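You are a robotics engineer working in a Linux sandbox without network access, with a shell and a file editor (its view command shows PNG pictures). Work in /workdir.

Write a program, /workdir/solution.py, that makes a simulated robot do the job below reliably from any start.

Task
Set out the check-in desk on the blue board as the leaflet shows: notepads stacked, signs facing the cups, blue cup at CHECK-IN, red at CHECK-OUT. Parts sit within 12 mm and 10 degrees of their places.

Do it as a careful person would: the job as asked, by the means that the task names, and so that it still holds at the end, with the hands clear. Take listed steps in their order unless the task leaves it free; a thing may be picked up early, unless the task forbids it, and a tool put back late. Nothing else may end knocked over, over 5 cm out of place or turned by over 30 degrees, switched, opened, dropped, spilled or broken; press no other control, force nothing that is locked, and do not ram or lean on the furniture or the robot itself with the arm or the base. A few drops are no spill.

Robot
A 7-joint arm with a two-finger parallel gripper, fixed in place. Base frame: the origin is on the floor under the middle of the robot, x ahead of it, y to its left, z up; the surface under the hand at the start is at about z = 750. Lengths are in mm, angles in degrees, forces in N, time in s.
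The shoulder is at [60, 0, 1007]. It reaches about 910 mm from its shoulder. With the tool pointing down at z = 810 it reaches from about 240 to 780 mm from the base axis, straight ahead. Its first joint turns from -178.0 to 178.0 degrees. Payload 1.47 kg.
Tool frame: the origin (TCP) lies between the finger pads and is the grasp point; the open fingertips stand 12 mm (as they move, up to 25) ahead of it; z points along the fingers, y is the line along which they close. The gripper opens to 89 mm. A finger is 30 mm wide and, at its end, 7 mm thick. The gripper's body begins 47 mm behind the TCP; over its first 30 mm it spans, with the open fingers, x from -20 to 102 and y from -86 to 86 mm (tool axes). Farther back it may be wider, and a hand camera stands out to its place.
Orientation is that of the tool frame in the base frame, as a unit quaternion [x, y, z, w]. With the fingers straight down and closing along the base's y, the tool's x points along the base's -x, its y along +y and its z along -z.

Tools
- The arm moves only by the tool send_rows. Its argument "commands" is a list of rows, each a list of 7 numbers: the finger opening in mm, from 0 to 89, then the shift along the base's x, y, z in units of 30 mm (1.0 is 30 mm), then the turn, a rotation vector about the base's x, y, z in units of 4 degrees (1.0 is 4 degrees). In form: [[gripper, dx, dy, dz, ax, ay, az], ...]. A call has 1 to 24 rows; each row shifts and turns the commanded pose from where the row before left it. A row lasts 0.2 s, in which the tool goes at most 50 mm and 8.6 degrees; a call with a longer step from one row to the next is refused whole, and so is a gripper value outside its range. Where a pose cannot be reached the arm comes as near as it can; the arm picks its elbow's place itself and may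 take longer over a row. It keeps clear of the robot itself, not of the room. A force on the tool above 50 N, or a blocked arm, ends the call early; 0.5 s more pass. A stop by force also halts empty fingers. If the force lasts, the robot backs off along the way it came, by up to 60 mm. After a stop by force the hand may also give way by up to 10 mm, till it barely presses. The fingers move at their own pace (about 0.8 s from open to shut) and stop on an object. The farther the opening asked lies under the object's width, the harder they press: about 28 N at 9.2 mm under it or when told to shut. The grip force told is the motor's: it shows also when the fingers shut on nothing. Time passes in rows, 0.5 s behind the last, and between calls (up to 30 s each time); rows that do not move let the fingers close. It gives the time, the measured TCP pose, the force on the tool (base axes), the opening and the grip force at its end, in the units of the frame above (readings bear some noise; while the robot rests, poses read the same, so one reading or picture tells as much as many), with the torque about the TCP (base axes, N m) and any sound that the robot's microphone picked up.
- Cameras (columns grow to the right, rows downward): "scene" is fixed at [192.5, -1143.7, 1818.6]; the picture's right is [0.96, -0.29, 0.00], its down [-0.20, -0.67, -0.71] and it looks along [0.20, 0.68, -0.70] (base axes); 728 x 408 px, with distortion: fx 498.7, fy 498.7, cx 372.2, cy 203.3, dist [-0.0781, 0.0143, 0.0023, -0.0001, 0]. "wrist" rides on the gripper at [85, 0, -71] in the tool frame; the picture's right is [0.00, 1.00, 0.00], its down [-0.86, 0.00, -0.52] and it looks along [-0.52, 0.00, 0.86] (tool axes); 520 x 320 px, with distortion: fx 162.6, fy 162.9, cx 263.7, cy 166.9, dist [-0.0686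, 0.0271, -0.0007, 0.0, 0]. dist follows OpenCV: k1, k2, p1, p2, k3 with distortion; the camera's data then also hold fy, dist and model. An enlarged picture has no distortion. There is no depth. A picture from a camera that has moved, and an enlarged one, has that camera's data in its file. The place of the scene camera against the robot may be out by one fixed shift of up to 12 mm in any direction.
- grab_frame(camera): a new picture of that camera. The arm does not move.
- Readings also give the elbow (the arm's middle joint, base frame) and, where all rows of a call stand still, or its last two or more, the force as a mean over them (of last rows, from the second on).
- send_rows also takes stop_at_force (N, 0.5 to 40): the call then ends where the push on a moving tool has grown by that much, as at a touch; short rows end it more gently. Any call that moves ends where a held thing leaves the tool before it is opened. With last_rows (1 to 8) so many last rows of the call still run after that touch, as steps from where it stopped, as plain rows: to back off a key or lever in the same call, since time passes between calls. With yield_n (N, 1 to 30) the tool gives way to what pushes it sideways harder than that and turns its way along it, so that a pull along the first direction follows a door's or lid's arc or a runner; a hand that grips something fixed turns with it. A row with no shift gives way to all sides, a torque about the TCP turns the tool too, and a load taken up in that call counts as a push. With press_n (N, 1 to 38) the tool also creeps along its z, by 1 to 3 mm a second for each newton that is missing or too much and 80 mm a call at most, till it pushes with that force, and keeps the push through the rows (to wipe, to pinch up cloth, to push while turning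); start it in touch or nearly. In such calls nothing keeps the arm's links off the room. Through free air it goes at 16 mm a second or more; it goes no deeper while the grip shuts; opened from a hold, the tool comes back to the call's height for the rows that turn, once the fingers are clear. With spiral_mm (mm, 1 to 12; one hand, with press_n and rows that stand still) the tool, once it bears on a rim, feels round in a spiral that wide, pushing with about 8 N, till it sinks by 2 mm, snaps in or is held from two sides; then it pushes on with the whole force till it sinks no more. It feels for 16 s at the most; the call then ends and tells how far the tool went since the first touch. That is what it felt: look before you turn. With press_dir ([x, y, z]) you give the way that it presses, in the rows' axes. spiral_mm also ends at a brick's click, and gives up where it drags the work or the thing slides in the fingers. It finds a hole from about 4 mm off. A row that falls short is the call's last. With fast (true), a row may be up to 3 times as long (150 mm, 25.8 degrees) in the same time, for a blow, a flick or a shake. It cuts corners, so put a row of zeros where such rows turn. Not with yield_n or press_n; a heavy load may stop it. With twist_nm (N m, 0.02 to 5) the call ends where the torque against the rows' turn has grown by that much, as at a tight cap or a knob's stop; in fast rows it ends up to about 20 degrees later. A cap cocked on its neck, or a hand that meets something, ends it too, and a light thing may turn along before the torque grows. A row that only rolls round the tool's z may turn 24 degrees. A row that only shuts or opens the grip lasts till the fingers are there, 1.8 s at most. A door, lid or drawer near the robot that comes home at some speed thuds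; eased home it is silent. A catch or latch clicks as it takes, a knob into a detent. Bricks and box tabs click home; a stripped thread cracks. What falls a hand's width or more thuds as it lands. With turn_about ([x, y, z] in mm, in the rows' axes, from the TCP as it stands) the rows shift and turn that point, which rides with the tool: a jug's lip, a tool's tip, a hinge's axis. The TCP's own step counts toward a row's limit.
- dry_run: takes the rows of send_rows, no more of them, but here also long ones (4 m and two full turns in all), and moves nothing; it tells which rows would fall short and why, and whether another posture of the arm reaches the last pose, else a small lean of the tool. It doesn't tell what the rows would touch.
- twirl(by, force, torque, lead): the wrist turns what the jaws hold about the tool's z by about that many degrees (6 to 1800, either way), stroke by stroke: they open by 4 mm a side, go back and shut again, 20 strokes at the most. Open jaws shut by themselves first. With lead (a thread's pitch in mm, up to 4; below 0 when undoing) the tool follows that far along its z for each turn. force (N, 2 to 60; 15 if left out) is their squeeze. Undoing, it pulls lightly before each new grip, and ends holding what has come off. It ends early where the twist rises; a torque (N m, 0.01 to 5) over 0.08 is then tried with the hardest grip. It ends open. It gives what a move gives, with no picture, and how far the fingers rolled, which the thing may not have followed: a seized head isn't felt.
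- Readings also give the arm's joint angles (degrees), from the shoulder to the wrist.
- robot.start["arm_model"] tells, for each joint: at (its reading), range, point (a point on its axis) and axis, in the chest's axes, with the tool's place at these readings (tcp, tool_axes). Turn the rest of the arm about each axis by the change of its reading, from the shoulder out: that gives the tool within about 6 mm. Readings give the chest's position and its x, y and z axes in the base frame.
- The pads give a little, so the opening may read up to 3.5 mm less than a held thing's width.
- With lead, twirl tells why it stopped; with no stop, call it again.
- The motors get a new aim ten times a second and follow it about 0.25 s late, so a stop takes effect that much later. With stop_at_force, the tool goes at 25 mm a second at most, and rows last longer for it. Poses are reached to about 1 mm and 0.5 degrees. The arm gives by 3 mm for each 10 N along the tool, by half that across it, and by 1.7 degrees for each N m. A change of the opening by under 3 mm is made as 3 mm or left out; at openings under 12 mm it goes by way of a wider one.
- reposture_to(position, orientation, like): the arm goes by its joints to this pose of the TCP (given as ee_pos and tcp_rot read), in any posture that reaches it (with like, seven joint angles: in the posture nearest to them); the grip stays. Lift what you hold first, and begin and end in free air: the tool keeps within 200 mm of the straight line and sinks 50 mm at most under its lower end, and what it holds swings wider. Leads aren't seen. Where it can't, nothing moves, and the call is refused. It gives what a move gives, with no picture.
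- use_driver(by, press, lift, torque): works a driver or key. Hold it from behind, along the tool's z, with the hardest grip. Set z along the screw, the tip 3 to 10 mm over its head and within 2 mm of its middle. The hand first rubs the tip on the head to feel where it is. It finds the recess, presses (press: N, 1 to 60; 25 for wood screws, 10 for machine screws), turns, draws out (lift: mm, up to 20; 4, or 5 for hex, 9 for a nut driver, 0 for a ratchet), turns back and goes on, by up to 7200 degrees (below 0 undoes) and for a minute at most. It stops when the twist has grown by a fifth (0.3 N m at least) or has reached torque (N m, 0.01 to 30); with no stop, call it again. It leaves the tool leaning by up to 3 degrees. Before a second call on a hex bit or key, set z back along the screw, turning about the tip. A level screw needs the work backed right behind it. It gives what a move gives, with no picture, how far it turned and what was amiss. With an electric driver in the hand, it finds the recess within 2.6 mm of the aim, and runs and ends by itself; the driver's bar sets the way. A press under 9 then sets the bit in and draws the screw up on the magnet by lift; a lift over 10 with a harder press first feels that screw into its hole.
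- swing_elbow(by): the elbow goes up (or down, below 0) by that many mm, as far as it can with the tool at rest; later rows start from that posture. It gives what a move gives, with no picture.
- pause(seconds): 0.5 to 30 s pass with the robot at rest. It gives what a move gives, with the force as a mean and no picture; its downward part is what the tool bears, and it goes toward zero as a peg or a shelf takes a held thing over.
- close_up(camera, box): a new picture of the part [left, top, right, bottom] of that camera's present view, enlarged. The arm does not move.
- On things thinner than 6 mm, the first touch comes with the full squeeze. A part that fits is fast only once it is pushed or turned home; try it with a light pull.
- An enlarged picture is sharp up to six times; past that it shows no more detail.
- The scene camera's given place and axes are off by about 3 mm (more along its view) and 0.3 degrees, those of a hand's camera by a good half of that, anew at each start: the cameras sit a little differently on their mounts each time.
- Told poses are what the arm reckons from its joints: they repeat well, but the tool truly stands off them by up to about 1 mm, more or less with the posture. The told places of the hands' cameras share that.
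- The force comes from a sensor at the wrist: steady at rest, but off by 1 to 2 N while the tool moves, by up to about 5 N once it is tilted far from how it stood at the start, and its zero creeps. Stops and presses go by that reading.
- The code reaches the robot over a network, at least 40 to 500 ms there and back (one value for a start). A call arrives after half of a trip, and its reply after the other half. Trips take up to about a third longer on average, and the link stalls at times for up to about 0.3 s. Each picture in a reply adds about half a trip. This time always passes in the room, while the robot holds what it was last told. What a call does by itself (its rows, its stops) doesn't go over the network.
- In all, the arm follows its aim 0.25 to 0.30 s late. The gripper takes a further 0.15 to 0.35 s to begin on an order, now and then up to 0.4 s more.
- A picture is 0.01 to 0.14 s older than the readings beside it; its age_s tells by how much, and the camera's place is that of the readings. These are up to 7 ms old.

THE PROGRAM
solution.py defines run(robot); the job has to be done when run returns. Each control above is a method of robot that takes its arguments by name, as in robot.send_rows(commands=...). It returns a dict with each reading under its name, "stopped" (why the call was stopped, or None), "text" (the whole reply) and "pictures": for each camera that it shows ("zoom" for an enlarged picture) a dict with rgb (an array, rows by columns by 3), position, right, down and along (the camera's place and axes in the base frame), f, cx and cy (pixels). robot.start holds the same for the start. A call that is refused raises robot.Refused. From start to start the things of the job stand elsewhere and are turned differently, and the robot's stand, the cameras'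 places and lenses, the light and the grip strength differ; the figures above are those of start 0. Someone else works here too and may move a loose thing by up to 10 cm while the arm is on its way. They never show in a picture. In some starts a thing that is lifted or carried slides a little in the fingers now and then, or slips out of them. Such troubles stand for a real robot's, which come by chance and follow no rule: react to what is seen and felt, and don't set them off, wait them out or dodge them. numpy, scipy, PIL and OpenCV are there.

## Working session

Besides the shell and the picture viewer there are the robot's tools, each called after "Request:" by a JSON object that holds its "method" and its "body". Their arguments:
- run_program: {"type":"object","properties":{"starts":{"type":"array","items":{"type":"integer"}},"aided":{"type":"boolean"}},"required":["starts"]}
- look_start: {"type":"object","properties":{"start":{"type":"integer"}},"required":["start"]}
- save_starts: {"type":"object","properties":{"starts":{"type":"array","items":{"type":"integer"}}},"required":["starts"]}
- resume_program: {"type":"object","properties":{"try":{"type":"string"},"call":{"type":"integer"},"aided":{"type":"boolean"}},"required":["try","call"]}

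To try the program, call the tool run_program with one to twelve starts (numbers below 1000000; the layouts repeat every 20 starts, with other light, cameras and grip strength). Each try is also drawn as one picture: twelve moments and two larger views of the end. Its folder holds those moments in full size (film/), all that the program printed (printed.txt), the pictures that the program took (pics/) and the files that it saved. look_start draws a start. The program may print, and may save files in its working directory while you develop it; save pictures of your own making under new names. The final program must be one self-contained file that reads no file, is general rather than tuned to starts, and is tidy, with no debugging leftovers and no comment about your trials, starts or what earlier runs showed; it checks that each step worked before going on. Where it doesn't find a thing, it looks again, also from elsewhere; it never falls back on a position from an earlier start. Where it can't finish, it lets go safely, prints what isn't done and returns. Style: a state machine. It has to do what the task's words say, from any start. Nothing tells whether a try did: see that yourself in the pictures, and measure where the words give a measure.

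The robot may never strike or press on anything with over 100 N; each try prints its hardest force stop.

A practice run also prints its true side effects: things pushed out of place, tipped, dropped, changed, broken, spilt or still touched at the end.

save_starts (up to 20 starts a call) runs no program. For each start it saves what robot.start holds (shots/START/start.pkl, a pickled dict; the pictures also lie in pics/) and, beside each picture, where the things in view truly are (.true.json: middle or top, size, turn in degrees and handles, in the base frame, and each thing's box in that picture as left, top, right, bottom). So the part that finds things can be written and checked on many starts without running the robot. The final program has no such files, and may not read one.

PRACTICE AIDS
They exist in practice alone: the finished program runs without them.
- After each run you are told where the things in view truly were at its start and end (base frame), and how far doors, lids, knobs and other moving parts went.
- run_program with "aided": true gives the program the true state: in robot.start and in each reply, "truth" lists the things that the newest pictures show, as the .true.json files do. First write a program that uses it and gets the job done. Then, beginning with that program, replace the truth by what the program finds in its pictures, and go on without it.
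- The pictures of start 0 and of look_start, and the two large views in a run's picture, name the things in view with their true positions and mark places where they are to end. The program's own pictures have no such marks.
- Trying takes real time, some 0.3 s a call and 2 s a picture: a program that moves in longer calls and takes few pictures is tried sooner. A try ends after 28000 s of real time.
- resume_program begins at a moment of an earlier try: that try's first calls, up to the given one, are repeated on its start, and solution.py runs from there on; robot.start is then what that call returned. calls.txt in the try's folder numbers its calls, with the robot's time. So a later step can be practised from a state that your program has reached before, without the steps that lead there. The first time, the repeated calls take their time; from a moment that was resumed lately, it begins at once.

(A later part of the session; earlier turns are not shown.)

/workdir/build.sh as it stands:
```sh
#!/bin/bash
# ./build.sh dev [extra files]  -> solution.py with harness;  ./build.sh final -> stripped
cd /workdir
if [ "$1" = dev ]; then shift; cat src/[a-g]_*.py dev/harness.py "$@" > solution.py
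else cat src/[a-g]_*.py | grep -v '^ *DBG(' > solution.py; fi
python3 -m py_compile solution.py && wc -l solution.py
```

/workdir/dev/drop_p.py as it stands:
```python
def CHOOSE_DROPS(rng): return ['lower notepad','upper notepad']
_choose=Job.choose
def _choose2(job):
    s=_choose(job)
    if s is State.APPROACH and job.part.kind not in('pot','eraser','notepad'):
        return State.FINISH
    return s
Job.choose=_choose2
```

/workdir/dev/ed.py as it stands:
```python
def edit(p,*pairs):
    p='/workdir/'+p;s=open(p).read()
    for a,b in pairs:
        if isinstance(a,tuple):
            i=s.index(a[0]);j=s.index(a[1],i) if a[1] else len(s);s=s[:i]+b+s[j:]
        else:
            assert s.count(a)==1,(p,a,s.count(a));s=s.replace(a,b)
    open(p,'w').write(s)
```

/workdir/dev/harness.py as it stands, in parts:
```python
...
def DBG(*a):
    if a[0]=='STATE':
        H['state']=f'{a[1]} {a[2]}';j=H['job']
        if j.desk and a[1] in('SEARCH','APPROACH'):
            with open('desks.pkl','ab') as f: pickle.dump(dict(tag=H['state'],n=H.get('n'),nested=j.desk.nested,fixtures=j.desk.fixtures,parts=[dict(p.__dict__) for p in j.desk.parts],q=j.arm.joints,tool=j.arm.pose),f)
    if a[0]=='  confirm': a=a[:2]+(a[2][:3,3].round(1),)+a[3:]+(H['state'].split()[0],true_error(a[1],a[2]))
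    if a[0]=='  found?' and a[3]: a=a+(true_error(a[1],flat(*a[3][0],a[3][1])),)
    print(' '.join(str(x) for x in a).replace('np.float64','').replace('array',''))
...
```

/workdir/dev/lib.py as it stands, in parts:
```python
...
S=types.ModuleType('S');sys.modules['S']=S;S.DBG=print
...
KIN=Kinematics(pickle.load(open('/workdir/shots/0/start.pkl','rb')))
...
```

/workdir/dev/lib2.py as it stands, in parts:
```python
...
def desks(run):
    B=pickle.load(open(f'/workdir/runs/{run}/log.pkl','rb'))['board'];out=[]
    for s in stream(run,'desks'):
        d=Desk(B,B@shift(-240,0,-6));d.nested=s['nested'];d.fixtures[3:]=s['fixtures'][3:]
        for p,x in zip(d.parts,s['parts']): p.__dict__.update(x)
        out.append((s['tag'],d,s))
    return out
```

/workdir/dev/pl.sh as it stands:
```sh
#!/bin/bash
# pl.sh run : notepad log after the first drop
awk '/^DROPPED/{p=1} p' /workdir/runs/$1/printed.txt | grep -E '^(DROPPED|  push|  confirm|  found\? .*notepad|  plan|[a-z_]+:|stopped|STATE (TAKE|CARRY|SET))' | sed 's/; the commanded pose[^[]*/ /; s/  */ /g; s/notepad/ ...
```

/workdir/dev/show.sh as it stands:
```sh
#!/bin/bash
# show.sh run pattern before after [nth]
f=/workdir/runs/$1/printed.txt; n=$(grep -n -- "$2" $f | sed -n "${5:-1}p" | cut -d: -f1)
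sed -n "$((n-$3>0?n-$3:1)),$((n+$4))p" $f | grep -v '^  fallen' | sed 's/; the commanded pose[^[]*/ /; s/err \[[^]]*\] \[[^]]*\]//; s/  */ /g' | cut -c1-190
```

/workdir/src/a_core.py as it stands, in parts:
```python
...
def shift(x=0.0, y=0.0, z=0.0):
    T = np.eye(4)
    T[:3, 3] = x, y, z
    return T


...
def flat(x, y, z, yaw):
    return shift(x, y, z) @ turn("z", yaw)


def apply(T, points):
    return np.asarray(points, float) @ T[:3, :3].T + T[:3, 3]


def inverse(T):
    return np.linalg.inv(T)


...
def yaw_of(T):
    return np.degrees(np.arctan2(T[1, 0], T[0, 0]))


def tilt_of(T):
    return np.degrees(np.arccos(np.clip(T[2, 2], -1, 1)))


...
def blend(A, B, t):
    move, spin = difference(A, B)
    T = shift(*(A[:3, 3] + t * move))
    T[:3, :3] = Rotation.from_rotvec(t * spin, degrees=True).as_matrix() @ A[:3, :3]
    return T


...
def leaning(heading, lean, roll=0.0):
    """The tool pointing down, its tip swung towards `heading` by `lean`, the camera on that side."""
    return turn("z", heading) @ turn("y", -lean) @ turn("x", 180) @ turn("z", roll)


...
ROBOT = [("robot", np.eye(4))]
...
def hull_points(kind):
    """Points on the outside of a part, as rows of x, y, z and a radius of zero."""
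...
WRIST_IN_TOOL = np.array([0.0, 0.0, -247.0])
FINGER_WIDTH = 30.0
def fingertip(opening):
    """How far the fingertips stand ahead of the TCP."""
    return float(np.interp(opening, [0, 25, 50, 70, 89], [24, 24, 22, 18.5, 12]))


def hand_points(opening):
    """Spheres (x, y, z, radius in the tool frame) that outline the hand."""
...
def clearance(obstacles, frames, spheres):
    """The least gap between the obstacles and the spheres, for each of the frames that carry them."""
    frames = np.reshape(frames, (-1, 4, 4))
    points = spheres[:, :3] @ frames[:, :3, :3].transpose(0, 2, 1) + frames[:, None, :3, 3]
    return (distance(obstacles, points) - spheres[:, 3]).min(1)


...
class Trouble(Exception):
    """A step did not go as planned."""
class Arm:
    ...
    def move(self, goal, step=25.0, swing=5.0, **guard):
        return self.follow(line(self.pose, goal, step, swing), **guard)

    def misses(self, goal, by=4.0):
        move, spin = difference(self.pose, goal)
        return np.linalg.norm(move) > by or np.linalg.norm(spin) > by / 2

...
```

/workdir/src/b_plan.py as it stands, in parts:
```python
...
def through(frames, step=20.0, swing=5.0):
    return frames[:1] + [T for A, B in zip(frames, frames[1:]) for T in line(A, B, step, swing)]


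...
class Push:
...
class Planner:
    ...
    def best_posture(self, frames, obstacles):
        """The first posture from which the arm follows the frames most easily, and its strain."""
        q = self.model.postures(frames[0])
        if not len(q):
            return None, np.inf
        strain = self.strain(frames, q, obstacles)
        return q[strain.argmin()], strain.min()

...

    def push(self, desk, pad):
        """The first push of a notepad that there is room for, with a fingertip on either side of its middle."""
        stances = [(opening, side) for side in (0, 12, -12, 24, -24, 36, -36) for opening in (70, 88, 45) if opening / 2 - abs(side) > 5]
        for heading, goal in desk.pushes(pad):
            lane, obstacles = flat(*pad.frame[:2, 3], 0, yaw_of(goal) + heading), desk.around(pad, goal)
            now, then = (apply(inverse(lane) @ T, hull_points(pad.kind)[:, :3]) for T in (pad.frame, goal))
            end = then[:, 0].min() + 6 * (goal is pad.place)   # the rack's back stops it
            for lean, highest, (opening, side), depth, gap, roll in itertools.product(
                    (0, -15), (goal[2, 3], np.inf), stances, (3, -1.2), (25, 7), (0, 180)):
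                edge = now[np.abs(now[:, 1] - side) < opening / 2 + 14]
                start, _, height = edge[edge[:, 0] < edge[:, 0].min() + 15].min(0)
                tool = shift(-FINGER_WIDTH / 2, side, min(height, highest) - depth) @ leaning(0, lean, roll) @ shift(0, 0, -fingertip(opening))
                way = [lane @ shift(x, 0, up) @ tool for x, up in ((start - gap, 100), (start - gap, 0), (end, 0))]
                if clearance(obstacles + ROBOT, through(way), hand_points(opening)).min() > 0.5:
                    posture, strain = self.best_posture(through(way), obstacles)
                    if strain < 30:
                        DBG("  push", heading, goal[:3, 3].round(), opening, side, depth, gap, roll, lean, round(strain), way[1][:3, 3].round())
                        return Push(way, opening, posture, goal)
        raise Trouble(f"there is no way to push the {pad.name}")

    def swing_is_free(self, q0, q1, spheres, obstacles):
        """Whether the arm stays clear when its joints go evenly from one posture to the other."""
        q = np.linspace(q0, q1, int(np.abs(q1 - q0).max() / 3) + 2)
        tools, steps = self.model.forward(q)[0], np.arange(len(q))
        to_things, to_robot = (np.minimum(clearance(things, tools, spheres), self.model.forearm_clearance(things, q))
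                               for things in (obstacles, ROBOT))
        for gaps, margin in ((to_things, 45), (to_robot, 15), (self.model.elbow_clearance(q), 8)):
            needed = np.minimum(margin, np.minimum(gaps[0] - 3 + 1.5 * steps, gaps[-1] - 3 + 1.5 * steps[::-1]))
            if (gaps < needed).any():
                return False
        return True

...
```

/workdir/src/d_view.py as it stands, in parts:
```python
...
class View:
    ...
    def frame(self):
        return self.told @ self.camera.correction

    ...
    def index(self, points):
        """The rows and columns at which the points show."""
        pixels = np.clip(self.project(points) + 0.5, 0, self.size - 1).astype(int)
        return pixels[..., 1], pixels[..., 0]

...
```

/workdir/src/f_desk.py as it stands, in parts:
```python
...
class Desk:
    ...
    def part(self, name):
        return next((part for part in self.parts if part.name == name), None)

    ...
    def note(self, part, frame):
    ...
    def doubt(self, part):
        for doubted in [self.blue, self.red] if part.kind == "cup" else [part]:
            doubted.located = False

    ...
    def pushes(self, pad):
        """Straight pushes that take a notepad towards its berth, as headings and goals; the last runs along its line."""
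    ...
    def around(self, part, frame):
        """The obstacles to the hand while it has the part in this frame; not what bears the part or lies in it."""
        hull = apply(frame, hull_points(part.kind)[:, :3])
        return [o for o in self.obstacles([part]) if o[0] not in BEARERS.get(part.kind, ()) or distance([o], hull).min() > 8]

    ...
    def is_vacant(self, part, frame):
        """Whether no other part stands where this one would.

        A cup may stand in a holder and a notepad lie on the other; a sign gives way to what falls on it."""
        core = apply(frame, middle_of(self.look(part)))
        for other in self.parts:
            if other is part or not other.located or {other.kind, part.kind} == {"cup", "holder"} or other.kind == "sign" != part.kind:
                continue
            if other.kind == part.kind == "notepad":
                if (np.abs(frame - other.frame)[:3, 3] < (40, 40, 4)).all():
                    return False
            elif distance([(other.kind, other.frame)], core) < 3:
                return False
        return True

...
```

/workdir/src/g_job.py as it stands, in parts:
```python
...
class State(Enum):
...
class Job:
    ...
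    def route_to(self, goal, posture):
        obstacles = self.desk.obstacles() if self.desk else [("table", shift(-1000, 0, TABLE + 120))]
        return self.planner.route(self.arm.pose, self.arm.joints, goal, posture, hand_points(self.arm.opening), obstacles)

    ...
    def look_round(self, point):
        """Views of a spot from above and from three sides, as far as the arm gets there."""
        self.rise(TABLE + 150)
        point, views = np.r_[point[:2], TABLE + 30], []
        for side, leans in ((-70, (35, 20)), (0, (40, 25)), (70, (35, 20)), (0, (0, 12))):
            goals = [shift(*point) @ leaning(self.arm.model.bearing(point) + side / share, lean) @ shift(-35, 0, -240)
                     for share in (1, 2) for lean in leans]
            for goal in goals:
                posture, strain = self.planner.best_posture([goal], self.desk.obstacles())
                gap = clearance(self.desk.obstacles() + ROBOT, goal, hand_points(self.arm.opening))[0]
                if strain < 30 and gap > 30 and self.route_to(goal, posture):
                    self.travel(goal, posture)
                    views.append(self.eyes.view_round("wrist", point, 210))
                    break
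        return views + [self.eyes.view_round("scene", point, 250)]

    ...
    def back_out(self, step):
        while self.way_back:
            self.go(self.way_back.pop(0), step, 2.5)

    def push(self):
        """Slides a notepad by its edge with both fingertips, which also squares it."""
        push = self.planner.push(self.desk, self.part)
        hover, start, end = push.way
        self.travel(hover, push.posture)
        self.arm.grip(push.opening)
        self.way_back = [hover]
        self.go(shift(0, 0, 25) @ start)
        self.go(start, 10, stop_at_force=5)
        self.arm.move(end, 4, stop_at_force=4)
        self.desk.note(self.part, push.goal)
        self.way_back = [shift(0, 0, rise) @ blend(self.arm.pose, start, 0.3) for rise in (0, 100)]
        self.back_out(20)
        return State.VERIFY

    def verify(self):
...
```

```bash
cd /workdir && cat > /tmp/e.py <<'EOF'
import sys; sys.path.insert(0,'dev')
from ed import edit
s=open('src/b_plan.py').read()
a=s.index('    def push(self, desk, pad):');b=s.index('    def swing_is_free')
s=s[:a]+'''    def push(self, desk, pad):
        """The first push of a notepad that there is room for, with a fingertip on either side of its middle."""
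        stances = [(opening, side) for side in (0, 12, -12, 24, -24, 36, -36) for opening in (70, 88, 45) if opening / 2 - abs(side) > 5]
        for heading, goal in desk.pushes(pad):
            lane, obstacles = flat(*pad.frame[:2, 3], 0, yaw_of(goal) + heading), desk.around(pad, goal)
            now, then = (apply(inverse(lane) @ T, hull_points(pad.kind)[:, :3]) for T in (pad.frame, goal))
            end = then[:, 0].min() + 6 * (goal is pad.place)   # the rack's back stops it
            for lean, (opening, side) in itertools.product((0, -15), stances):
                edge = now[np.abs(now[:, 1] - side) < opening / 2 + 14]
                start, _, bottom = edge[edge[:, 0] < edge[:, 0].min() + 15].min(0)
                heights = [z + dz for z in (goal[2, 3], bottom, desk.board[2, 3]) for dz in (-3, 1.2) if z + dz < bottom + 3]
                for height, gap, roll in itertools.product(heights, (25, 7), (0, 180)):
                    tool = shift(-FINGER_WIDTH / 2, side, height) @ leaning(0, lean, roll) @ shift(0, 0, -fingertip(opening))
                    way = [lane @ shift(x, 0, up) @ tool for x, up in ((start - gap, 100), (start - gap, 0), (end, 0))]
                    if clearance(obstacles + ROBOT, through(way), hand_points(opening)).min() > 0.5:
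                        posture, strain = self.best_posture(through(way), obstacles)
                        if strain < 30:
                            DBG("  push", heading, goal[:3, 3].round(), opening, side, round(height, 1), gap, roll, lean, round(strain), way[1][:3, 3].round())
                            return Push(way, opening, posture, goal)
        raise Trouble(f"there is no way to push the {pad.name}")

'''+s[b:]
open('src/b_plan.py','w').write(s)
edit('src/f_desk.py',('''                if (np.abs(frame - other.frame)[:3, 3] < (40, 40, 4)).all():
''','''                if np.linalg.norm((frame - other.frame)[:2, 3]) < 100 and frame[2, 3] < other.frame[2, 3] + 4:
'''))
edit('src/g_job.py',('''        push = self.planner.push(self.desk, self.part)
''','''        pad, push = self.part, self.planner.push(self.desk, self.part)
'''),('''        self.arm.move(end, 4, stop_at_force=4)
        self.desk.note(self.part, push.goal)
        self.way_back = [shift(0, 0, rise) @ blend(self.arm.pose, start, 0.3) for rise in (0, 100)]
        self.back_out(20)
        return State.VERIFY
''','''        self.arm.move(end, 4, stop_at_force=4 if push.goal is pad.place else 9)
        unsure = pad.fallen or self.arm.misses(end, 15)
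        self.desk.note(pad, shift(*(self.arm.pose - end)[:2, 3]) @ push.goal if unsure else push.goal)
        back = blend(self.arm.pose, start, min(1, 15 / (1 + np.linalg.norm((self.arm.pose - start)[:3, 3]))))
        self.way_back = [back, shift(0, 0, 100) @ back]
        self.back_out(20)
        if unsure:
            self.desk.doubt(pad)
        return State.CHOOSE if unsure else State.VERIFY
'''))
EOF
python3 /tmp/e.py && ./build.sh dev && cat dev/lib2.py && cat > dev/t55.py <<'EOF'
from lib2 import *
S.DBG=print
P=Planner(KIN)
run,tag,n=sys.argv[1],sys.argv[2],int(sys.argv[3])
d=[x for x in desks(run) if x[0]==tag][n][1];p=d.part(tag.split(' ',1)[1]);B=d.board
print(apply(inverse(B),p.frame[:3,3]).round(1),yaw_of(p.frame).round(1),tilt_of(p.frame).round(),[(h,g[:3,3].round()) for h,g in d.pushes(p)])
try: P.push(d,p)
except Trouble as e:
    print(e)
    for kind,T in d.obstacles([p]): print('   ',kind,apply(inverse(B),T[:3,3]).round(),round(yaw_of(T)))
EOF
cd dev; OMP_NUM_THREADS=1 python3 t55.py 032_start161 'APPROACH upper notepad' -1;  ./pl.sh 032_start160 | grep -v 'found? .* 1 (('
```

```text
2075 solution.py
from lib import *
def stream(run,name):
    out=[]
    with open(f'/workdir/runs/{run}/{name}.pkl','rb') as f:
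        while f.peek(1): out.append(pickle.load(f))
    return out
def load(run):
    d=pickle.load(open(f'/workdir/runs/{run}/log.pkl','rb'))
    cams={k:Camera(*v) for k,v in d['cams'].items()}
    return d['log'] if 'log' in d else stream(run,'stream'),d['board'],cams
def vw(e,cams):
    b=[apply(e['tool'],x) for x in hand_bodies(e['width'])]
    if e['cam']=='scene': b+=arm_bodies(KIN,e['q'])
    return View(e['pic'],cams[e['cam']],b)
def rgb8(v,g=170): return np.clip(v.rgb/v.camera.white*g,0,255).astype(np.uint8)
def grid(ims,n,path='/workdir/dev/m.png',w=None):
    w=w or max(i.shape[1] for i in ims);ims=[cv2.resize(i,(w,int(i.shape[0]*w/i.shape[1]))) for i in ims];h=max(i.shape[0] for i in ims)
    ims=[np.pad(i,((0,h-i.shape[0]),(0,0),(0,0))) for i in ims]
    while len(ims)%n: ims.append(np.zeros_like(ims[0]))
    cv2.imwrite(path,np.vstack([np.hstack(ims[i:i+n]) for i in range(0,len(ims),n)])[...,::-1])
def desks(run):
    B=pickle.load(open(f'/workdir/runs/{run}/log.pkl','rb'))['board'];out=[]
    for s in stream(run,'desks'):
        d=Desk(B,B@shift(-240,0,-6));d.nested=s['nested'];d.fixtures[3:]=s['fixtures'][3:]
        for p,x in zip(d.parts,s['parts']): p.__dict__.update(x)
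        out.append((s['tag'],d,s))
    return out
[ -76.3 -226.7   -0.5] 2.1 1.0 [(np.int64(180), array([ 254., -280.,  756.]))]
  push 180 [ 254. -280.  756.] 70 -24 757.2 25 0 0 6 [ 497. -253.  776.]
DROPPED lower pad [217.7, 329.3, 903.3] {"('yel', [372.0, 287.0, 792.0], 0, [790.0, 795.0])"}
stopped: let go on purpose [217.7, 329.3, 903.3] [ 0.9 -1.9 1.7]
carry: let go on purpose
 found? lower pad 3 (([372.1, 287.8, 789.8]), (-2.9), (0.63), 0.97, (4.7), 0, True) ERR [ 0.1 0.8 -0.2 0.1]
 plan 24 24 (28.6, 6.0, 33, [0.97, 0.26, -0.0], [-81.0, 2.0, 3.0], [106.0, 37.0, 0.0, 154.0, 88.0, -66.0, -72.0], [542.0, -99.0, 780.0])
 confirm lower pad [372.2 288.7 789.8] 0.73 0.97 1.86 [0.9 0.1] APPROACH ERR [ 0.2 1.7 -0.2 0.2]
STATE TAKE lower pad 272.0
 confirm lower pad [372.2 288.6 790. ] 0.76 0.98 1.41 [0.3 0.2] TAKE ERR [0.2 1.6 0. 0.4]
STATE CARRY lower pad 288.1
STATE SET_DOWN lower pad 308.5
 push 0 [542. -99. 780.] 70 0 3 25 0 0 0 [387. -99. 795.]
 confirm lower pad [548.8 -93.6 780.4] 0.46 0.94 1.34 [8.8 2.8] VERIFY ERR [-2.2 7.4 1.4 4.8] tilt 6
push: there is no way to push the lower pad
 found? lower pad 3 (([550. , -99.7, 788.7]), (-1.7), (0.58), 0.97, (5.0), 5, True) ERR [-1. 1.3 9.7 0.3] tilt 6
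 push 180 [542. -99. 780.] 70 0 -1.2 25 0 0 25 [ 680. -100. 816.]
 confirm lower pad [ 541.9 -100.6 781. ] 0.74 0.98 1.59 [1.7 0.3] VERIFY ERR [-0.1 1.4 1. -0.3]
 plan 56 56 (6.2, 1.1, 33, [0.97, 0.26, -0.0], [-81.0, 2.0, 3.0], [-98.0, 43.0, 0.0, 95.0, 59.0, 85.0, -44.0], [542.0, -99.0, 786.0])
 confirm upper pad [ 335. -527. 789.6] 0.76 0.98 1.77 [2.7 0.3] APPROACH ERR [-0. 3. -0.4 0.2]
STATE TAKE upper pad 431.7
 confirm upper pad [ 334.8 -526.9 789.6] 0.82 0.98 1.51 [0.2 0.1] TAKE ERR [-0.2 3.1 -0.4 0.2]
STATE CARRY upper pad 447.0
DROPPED upper pad [229.9, -382.0, 882.0] {"('yel', [391.0, -383.0, 777.0], 10, [756.0, 799.0])"}
stopped: let go on purpose [229.9, -382.0, 882.0] [ 2.6 -2.5 1.8]
carry: let go on purpose
search: the arm was blocked (forearm on the robot's body) 
 found? upper pad 3 (([ 390.6, -382.6, 775.1]), (-3.1), (0.59), 0.98, (4.6), 10, True) ERR [-0.4 0.4 19.1 -0.1] tilt 10
 plan 0 0 None
 plan 0 0 None
 push 180 [ 341. -380. 790.] 70 0 3 25 0 0 1 [ 520. -389. 783.]
 confirm upper pad [ 340.2 -380.9 790.3] 0.33 0.52 1.34 [1. 0.4] VERIFY ERR [-0.8 -3.9 34.3 -0.4] tilt 10
 found? upper pad 3 (([ 339.7, -376.1, 774.9]), (-3.2), (0.56), 0.97, (5.0), 10, True) ERR [-1.3 0.9 18.9 -0.2] tilt 10
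 plan 0 0 None
 plan 0 0 None
 push -90.0 [ 332. -529. 790.] 70 0 -1.2 25 0 0 1 [ 347. -232. 776.]
stopped: stopped in row 10: the force on the tool changed by as much as was asked [345.3, -265.1, 776.9] [ 0. 0.1 -0.9]
 confirm upper pad [ 334.3 -528.7 789.6] 0.14 0.15 1.0 [2.6 1.8] VERIFY ERR [ -5.7 -141.7 33.6 1.7] tilt 11
 found? upper pad 3 (([ 339.4, -386.5, 773.6]), (-3.0), (0.51), 0.97, (3.4), 9, True) ERR [-0.6 0.5 17.6 0. ] tilt 11
 plan 0 0 None
 plan 0 0 None
 push -90.0 [ 332. -529. 790.] 70 0 -1.2 25 0 0 1 [ 347. -242. 776.]
stopped: stopped in row 11: the force on the tool changed by as much as was asked [345.6, -279.9, 776.9] [-0.1 0.1 -1. ]
 confirm upper pad [ 333.6 -524.3 789.6] 0.17 0.22 1.0 [4.6 0.4] VERIFY ERR [ -5.4 -122.3 33.6 0.3] tilt 12
 found? upper pad 3 (([ 339.3, -397.9, 773.5]), (-2.9), (0.51), 0.98, (3.5), 12, True) ERR [ 0.3 4.1 17.5 0.1] tilt 12
 plan 0 0 None
 plan 0 0 None
push: there is no way to push the upper pad
 plan 0 0 None
 plan 0 0 None
 push -90.0 [ 332. -529. 790.] 70 0 -1.2 25 0 0 1 [ 346. -258. 776.]
stopped: stopped in row 18: the force on the tool changed by as much as was asked [342.2, -322.5, 776.6] [ 0.1 0.2 -1. ]
 confirm upper pad [ 334.3 -531.9 789.7] 0.19 0.28 1.2 [4. 1.3] VERIFY ERR [ -2.7 -89.9 33.7 1.2] tilt 16
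 found? upper pad 3 (([ 337.4, -438.6, 780.5]), (-2.9), (0.48), 0.98, (4.0), 16, True) ERR [ 0.4 3.4 24.5 0.1] tilt 16
 plan 44 44 (6.3, 3.9, 33, [0.88, 0.47, -0.0], [-81.0, 4.0, 3.0], [-96.0, 30.0, 0.0, 116.0, 53.0, 79.0, -62.0], [542.0, -99.0, 786.0])
 confirm upper pad [ 337.4 -439.3 783.3] 0.85 0.98 1.67 [3. 0.2] APPROACH ERR [ 0.4 2.7 27.3 0.1] tilt 16
STATE TAKE upper pad 795.8
 confirm upper pad [ 337.3 -439.2 782.9] 0.87 0.98 1.39 [0.4 0.3] TAKE ERR [ 0.3 2.8 26.9 -0. ] tilt 16
STATE CARRY upper pad 811.1
STATE SET_DOWN upper pad 828.0
 push 0 [542. -99. 786.] 70 0 3 25 0 0 0 [371. -99. 801.]
stopped: stopped in row 20: the force on the tool changed by as much as was asked [438.9, -99.0, 799.6] [-1.1 0.4 -0.2]
 confirm upper pad [ 542. -100. 786.7] 0.76 0.97 1.38 [1.4 0.4] VERIFY ERR [0. 1. 0.7 0.2]
```

```bash
cd /workdir && dev/show.sh 032_start160 'arm was blocked' 12 8; grep -l "blocked" runs/0[23]*/printed.txt
```

```text
stopped: let go on purpose [229.9, -382.0, 882.0] [ 2.6 -2.5 1.8]
carry: let go on purpose
STATE RECOVER upper notepad 465.9
 grip 33 -> 32.9 0.0 F [ 2.5 -2.5 1.6] [0.02, 0.31, 0.44] [229.9, -382.0, 882.0]
STATE CHOOSE upper notepad 473.2
STATE SEARCH upper notepad 473.2
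 at [ 229.9 -382. 949.9] F [ 2.4 -3. 1.6] w 32.9 q [-100 14 1 127 65 94 -52]
 repo [ 275.2 -260.9 892.2] want [-73 10 0 125 32 87 6] q [-72 10 -1 125 32 87 6] None
 repo [ 291.9 -250.5 888.3] want [-46 5 0 124 -2 80 65] q [-52 5 6 123 -2 80 65] None
 repo [ 409. -254.3 956.5] want [-19 0 0 122 -35 73 123] q [-36 0 16 122 -35 73 123] None
 at [ 409. -254.3 956.5] F [-1.3 0.4 -2. ] w 32.9 q [-36 1 16 121 -35 74 123]
 repo [ 363.9 -392.7 1065.8] want [-60 -22 11 142 -89 22 126] q [-58 -22 8 142 -89 23 126] None
 repo [ 210.4 -234.3 941.4] want [ -85 -46 5 163 -142 -30 129] q [ -80 -41 7 160 -128 -15 124] the arm was blocked (forearm on the robot's body) 
search: the arm was blocked (forearm on the robot's body) 
STATE RECOVER upper notepad 487.0
STATE CHOOSE upper notepad 487.0
STATE SEARCH upper notepad 487.0
 repo [ 361.9 -395.5 1054.3] want [-50 -20 3 141 -82 29 123] q [-48 -20 2 141 -82 29 123] None
 repo [ 409. -254.3 956.5] want [-19 0 0 122 -35 73 123] q [-24 0 4 122 -35 73 123] None
 at [ 409. -254.3 956.5] F [-1.3 0.5 -2.3] w 32.9 q [-24 0 4 122 -35 73 123]
 repo [ 364.1 -390.6 1067.2] want [-55 -23 5 142 -88 21 126] q [-53 -23 4 142 -89 22 126] None
runs/032_start160/printed.txt
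```

```bash
cd /workdir && dev/show.sh 032_start160 'arm was blocked' 0 20 2| tail -14; grep -n "blocked" runs/032_start160/calls.txt | cut -c1-300; grep -c "" runs/032_start160/calls.txt
```

```text
 repo [ 364.1 -390.6 1067.2] want [-55 -23 5 142 -88 21 126] q [-53 -23 4 142 -89 22 126] None
 repo [ 210.4 -234.3 941.4] want [ -85 -46 5 163 -142 -30 129] q [ -88 -46 6 164 -139 -31 126] None
 at [ 210.4 -234.3 941.4] F [-0.6 -0.2 0. ] w 32.9 q [ -88 -46 6 163 -139 -31 126]
 repo [ 211.1 -380.8 1038.6] want [ -89 -37 5 155 -104 -10 76] q [ -89 -37 5 156 -102 -11 73] None
 repo [ 113.4 -474.8 1074.6] want [-91 -28 4 147 -69 10 26] q [-89 -28 2 147 -70 11 26] None
 repo [ 27.2 -483.6 1025.9] want [-92 -18 3 138 -35 31 -23] q [-94 -18 4 139 -34 31 -24] None
 repo [ 42.5 -443.1 956.7] want [-94 -9 1 130 0 52 -73] q [-91 -9 -1 130 -1 52 -72] None
 repo [ 146. -423.2 956.5] want [ -95 0 0 122 35 73 -123] q [ -87 0 -8 122 35 73 -123] None
 at [ 146. -423.2 956.5] F [ 1. -0.6 0.5] w 32.9 q [ -87 1 -8 122 35 73 -122]
 repo [ 197.6 -399.8 970. ] want [-77 -3 -5 121 23 73 -82] q [-80 -3 -2 121 23 73 -82] None
 repo [ 243.9 -378.2 990.7] want [-67 -7 -3 120 12 72 -41] q [-68 -7 -2 120 12 72 -41] None
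 repo [ 289.4 -357.2 1020. ] want [-57 -10 0 119 0 71 0] q [-57 -10 0 119 0 71 0] None
 at [ 289.4 -357.2 1020. ] F [ 0.3 0.5 -0.9] w 32.9 q [-57 -10 0 119 0 71 0]
 found? upper notepad 1 (([ 293.8, -379. , 749.7]), (0.0), (0.19), 0.43, (5.0), 0, True) ERR [-97.2 4. -6.3 3. ] tilt 10
470
```

```bash
cd /workdir && cat > /tmp/e.py <<'EOF'
import sys; sys.path.insert(0,'dev')
from ed import edit
edit('src/g_job.py',('''                if strain < 30 and gap > 30 and self.route_to(goal, posture):
''','''                outside = np.linalg.norm((apply(goal, WRIST_IN_TOOL) - self.arm.model.shoulder)[:2]) > 190
                if strain < 30 and gap > 30 and outside and self.route_to(goal, posture):
'''))
EOF
python3 /tmp/e.py && ./build.sh dev dev/drop.py dev/drop_p.py; dev/pl.sh 032_start165 | grep -v 'found? .* 1 (('
```

```text
2115 solution.py
DROPPED lower pad [259.5, -310.5, 884.8] {"('yel', [381.0, -308.0, 758.0], 0, [756.0, 761.0])"}
stopped: let go on purpose [259.5, -310.5, 884.8] [2.9 1.3 2. ]
carry: let go on purpose
 found? lower pad 3 (([ 381.8, -308.4, 756.2]), (0.0), (0.7), 0.97, (4.9), 0, True) ERR [ 0.8 -0.4 0.2 0. ]
 plan 0 0 None
 push -90.0 [ 382. -331. 756.] 70 0 -1.2 25 0 0 1 [ 382. -163. 776.]
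 confirm lower pad [ 382.2 -330.2 756.5] 0.78 0.98 1.13 [0.7 0.2] VERIFY ERR [ 1.2 -1.2 0.5 -0.2]
 plan 0 0 None
 push 180 [ 255. -330. 756.] 70 -24 -1.2 25 0 0 2 [ 511. -306. 776.]
stopped: stopped in row 4: the force on the tool changed by as much as was asked [411.1, -305.4, 775.6] [-0.2 0.1 0. ]
 confirm lower pad [ 244.8 -331.6 756.6] 0.44 0.99 0.83 [10.6 0.2] VERIFY ERR [-59.2 -1.6 0.6 0.2]
 plan 56 56 (4.8, 1.1, 33, [0.97, 0.26, -0.0], [-81.0, 2.0, 3.0], [-112.0, 28.0, 0.0, 129.0, 46.0, 81.0, -65.0], [543.0, -101.0, 780.0])
 confirm lower pad [ 245. -331.4 756.6] 0.42 0.66 1.63 [0.3 0.3] APPROACH ERR [-59. -1.4 0.6 -0.2]
approach: the lower pad has moved
 found? lower pad 3 (([ 304.8, -331.2, 756.1]), (-0.1), (0.59), 0.96, (4.8), 0, True) ERR [ 0.8 -1.2 0.1 -0.1]
 plan 0 0 None
 push 180 [ 255. -330. 756.] 70 0 -1.2 25 0 0 1 [ 434. -331. 776.]
stopped: stopped in row 10: the force on the tool changed by as much as was asked [404.7, -331.5, 776.5] [0.3 0. 0.5]
 confirm lower pad [ 247.4 -331.1 756.7] 0.47 0.99 0.96 [8. 0.1] VERIFY ERR [-48.6 -1.1 0.7 -0.1]
 plan 56 56 (8.6, 1.1, 33, [0.97, 0.26, -0.0], [-81.0, 2.0, 3.0], [-111.0, 27.0, -1.0, 129.0, 47.0, 81.0, 115.0], [543.0, -101.0, 780.0])
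 confirm lower pad [ 242.4 -331.3 756.6] 0.44 0.68 1.68 [5. 0.1] APPROACH ERR [-53.6 -1.3 0.6 -0. ]
STATE TAKE lower pad 457.8
 confirm lower pad [ 245.5 -331.1 756.6] 0.45 0.76 1.36 [3.1 0.2] TAKE ERR [-50.5 -1.1 0.6 -0.2]
take: the fingers did not get the lower pad
 found? lower pad 3 (([ 296.3, -330.9, 756.3]), (-0.3), (0.6), 0.95, (4.9), 0, True) ERR [ 0.3 -0.9 0.3 -0.3]
 plan 0 0 None
 push 180 [ 255. -330. 756.] 70 0 -1.2 25 0 0 1 [ 425. -331. 776.]
 confirm lower pad [ 256.8 -330.4 756.7] 0.8 0.99 1.2 [1.6 0.5] VERIFY ERR [ 0.8 -0.4 0.7 -0.6]
 plan 56 56 (16.0, 0.0, 33, [1.0, -0.0, -0.0], [-80.0, -0.0, 3.0], [-113.0, 20.0, 0.0, 142.0, 61.0, 73.0, -72.0], [543.0, -101.0, 780.0])
 confirm lower pad [ 257.4 -330.8 756.3] 0.73 0.98 1.79 [0.8 0.2] APPROACH ERR [ 1.4 -0.8 0.3 -0.4]
STATE TAKE lower pad 581.2
 confirm lower pad [ 257.2 -331.2 755.9] 0.79 0.98 1.43 [0.7 0.2] TAKE ERR [ 1.2 -1.2 -0.1 -0.5]
STATE CARRY lower pad 599.3
STATE SET_DOWN lower pad 617.6
 push 0 [ 543. -101. 780.] 70 0 3 25 0 0 0 [ 388. -101. 795.]
stopped: stopped in row 16: the force on the tool changed by as much as was asked [439.6, -100.5, 795.8] [-1.6 0.4 1.1]
 confirm lower pad [543.2 -99.7 780.7] 0.76 0.97 1.28 [1.2 0.2] VERIFY ERR [ 1.2 -0.7 0.7 -0.2]
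 plan 56 56 (11.2, 6.0, 33, [0.97, 0.26, -0.0], [-81.0, 2.0, 3.0], [108.0, 40.0, 2.0, 139.0, 96.0, -68.0, 96.0], [543.0, -101.0, 786.0])
 confirm upper pad [338. 345.3 789.6] 0.71 0.98 1.77 [2.7 0.4] APPROACH ERR [ 2. -0.7 -0.4 -0. ]
STATE TAKE upper pad 683.0
 confirm upper pad [337.6 345.3 790. ] 0.76 0.98 1.52 [0.6 0.2] TAKE ERR [ 1.6 -0.7 -0. -0.2]
STATE CARRY upper pad 702.6
DROPPED upper pad [369.2, 238.3, 953.6] {"('yel', [452.0, 275.0, 777.0], 15, [749.0, 806.0])"}
stopped: let go on purpose [369.2, 238.3, 953.6] [3.3 1.6 3. ]
carry: let go on purpose
 found? upper pad 3 (([453.4, 274.2, 776. ]), (-3.1), (0.58), 0.98, (4.8), 17, True) ERR [ 1.4 -0.8 27. -0.1] tilt 15
 plan 0 0 None
 plan 0 0 None
 push 90.0 [456. 342. 790.] 70 0 3 7 0 0 1 [448. 147. 782.]
 confirm upper pad [448.3 343. 790. ] 0.44 0.81 1.28 [7.8 0.3] VERIFY ERR [-14.7 0. 40. 0.3] tilt 15
 plan 24 24 (20.8, 6.0, 33, [0.97, 0.26, -0.0], [-81.0, 2.0, 3.0], [83.0, 39.0, 5.0, 143.0, 73.0, -70.0, 98.0], [543.0, -101.0, 786.0])
 confirm upper pad [448.3 343. 789.9] 0.39 0.76 1.77 [0.1 0. ] APPROACH ERR [-14.7 -0. 39.9 0.4] tilt 15
approach: the upper pad has moved
 found? upper pad 3 (([463.3, 343.1, 771.1]), (-2.5), (0.57), 0.98, (4.7), 15, True) ERR [ 0.3 0.1 21.1 0.5] tilt 15
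 plan 48 48 (7.5, 2.5, 33, [0.97, 0.26, -0.0], [-81.0, 2.0, 3.0], [77.0, 23.0, 4.0, 147.0, 72.0, -49.0, 89.0], [543.0, -101.0, 786.0])
 confirm upper pad [464. 342. 772.4] 0.76 0.98 1.7 [1.8 0.5] APPROACH ERR [ 1. -1. 22.4 0.4] tilt 15
STATE TAKE upper pad 884.0
 confirm upper pad [464.1 342. 772.6] 0.82 0.99 1.43 [0.2 0.1] TAKE ERR [ 1.1 -1. 22.6 0.4] tilt 15
STATE CARRY upper pad 902.4
STATE SET_DOWN upper pad 922.9
 push 0 [ 543. -101. 786.] 70 0 3 25 0 0 0 [ 372. -101. 801.]
stopped: stopped in row 19: the force on the tool changed by as much as was asked [439.5, -100.7, 800.7] [-1.3 0.1 1.3]
 confirm upper pad [ 542.8 -101.1 786.1] 0.62 0.95 1.27 [0.7 0.2] VERIFY ERR [ 0.8 -1.1 0.1 0.1]
```

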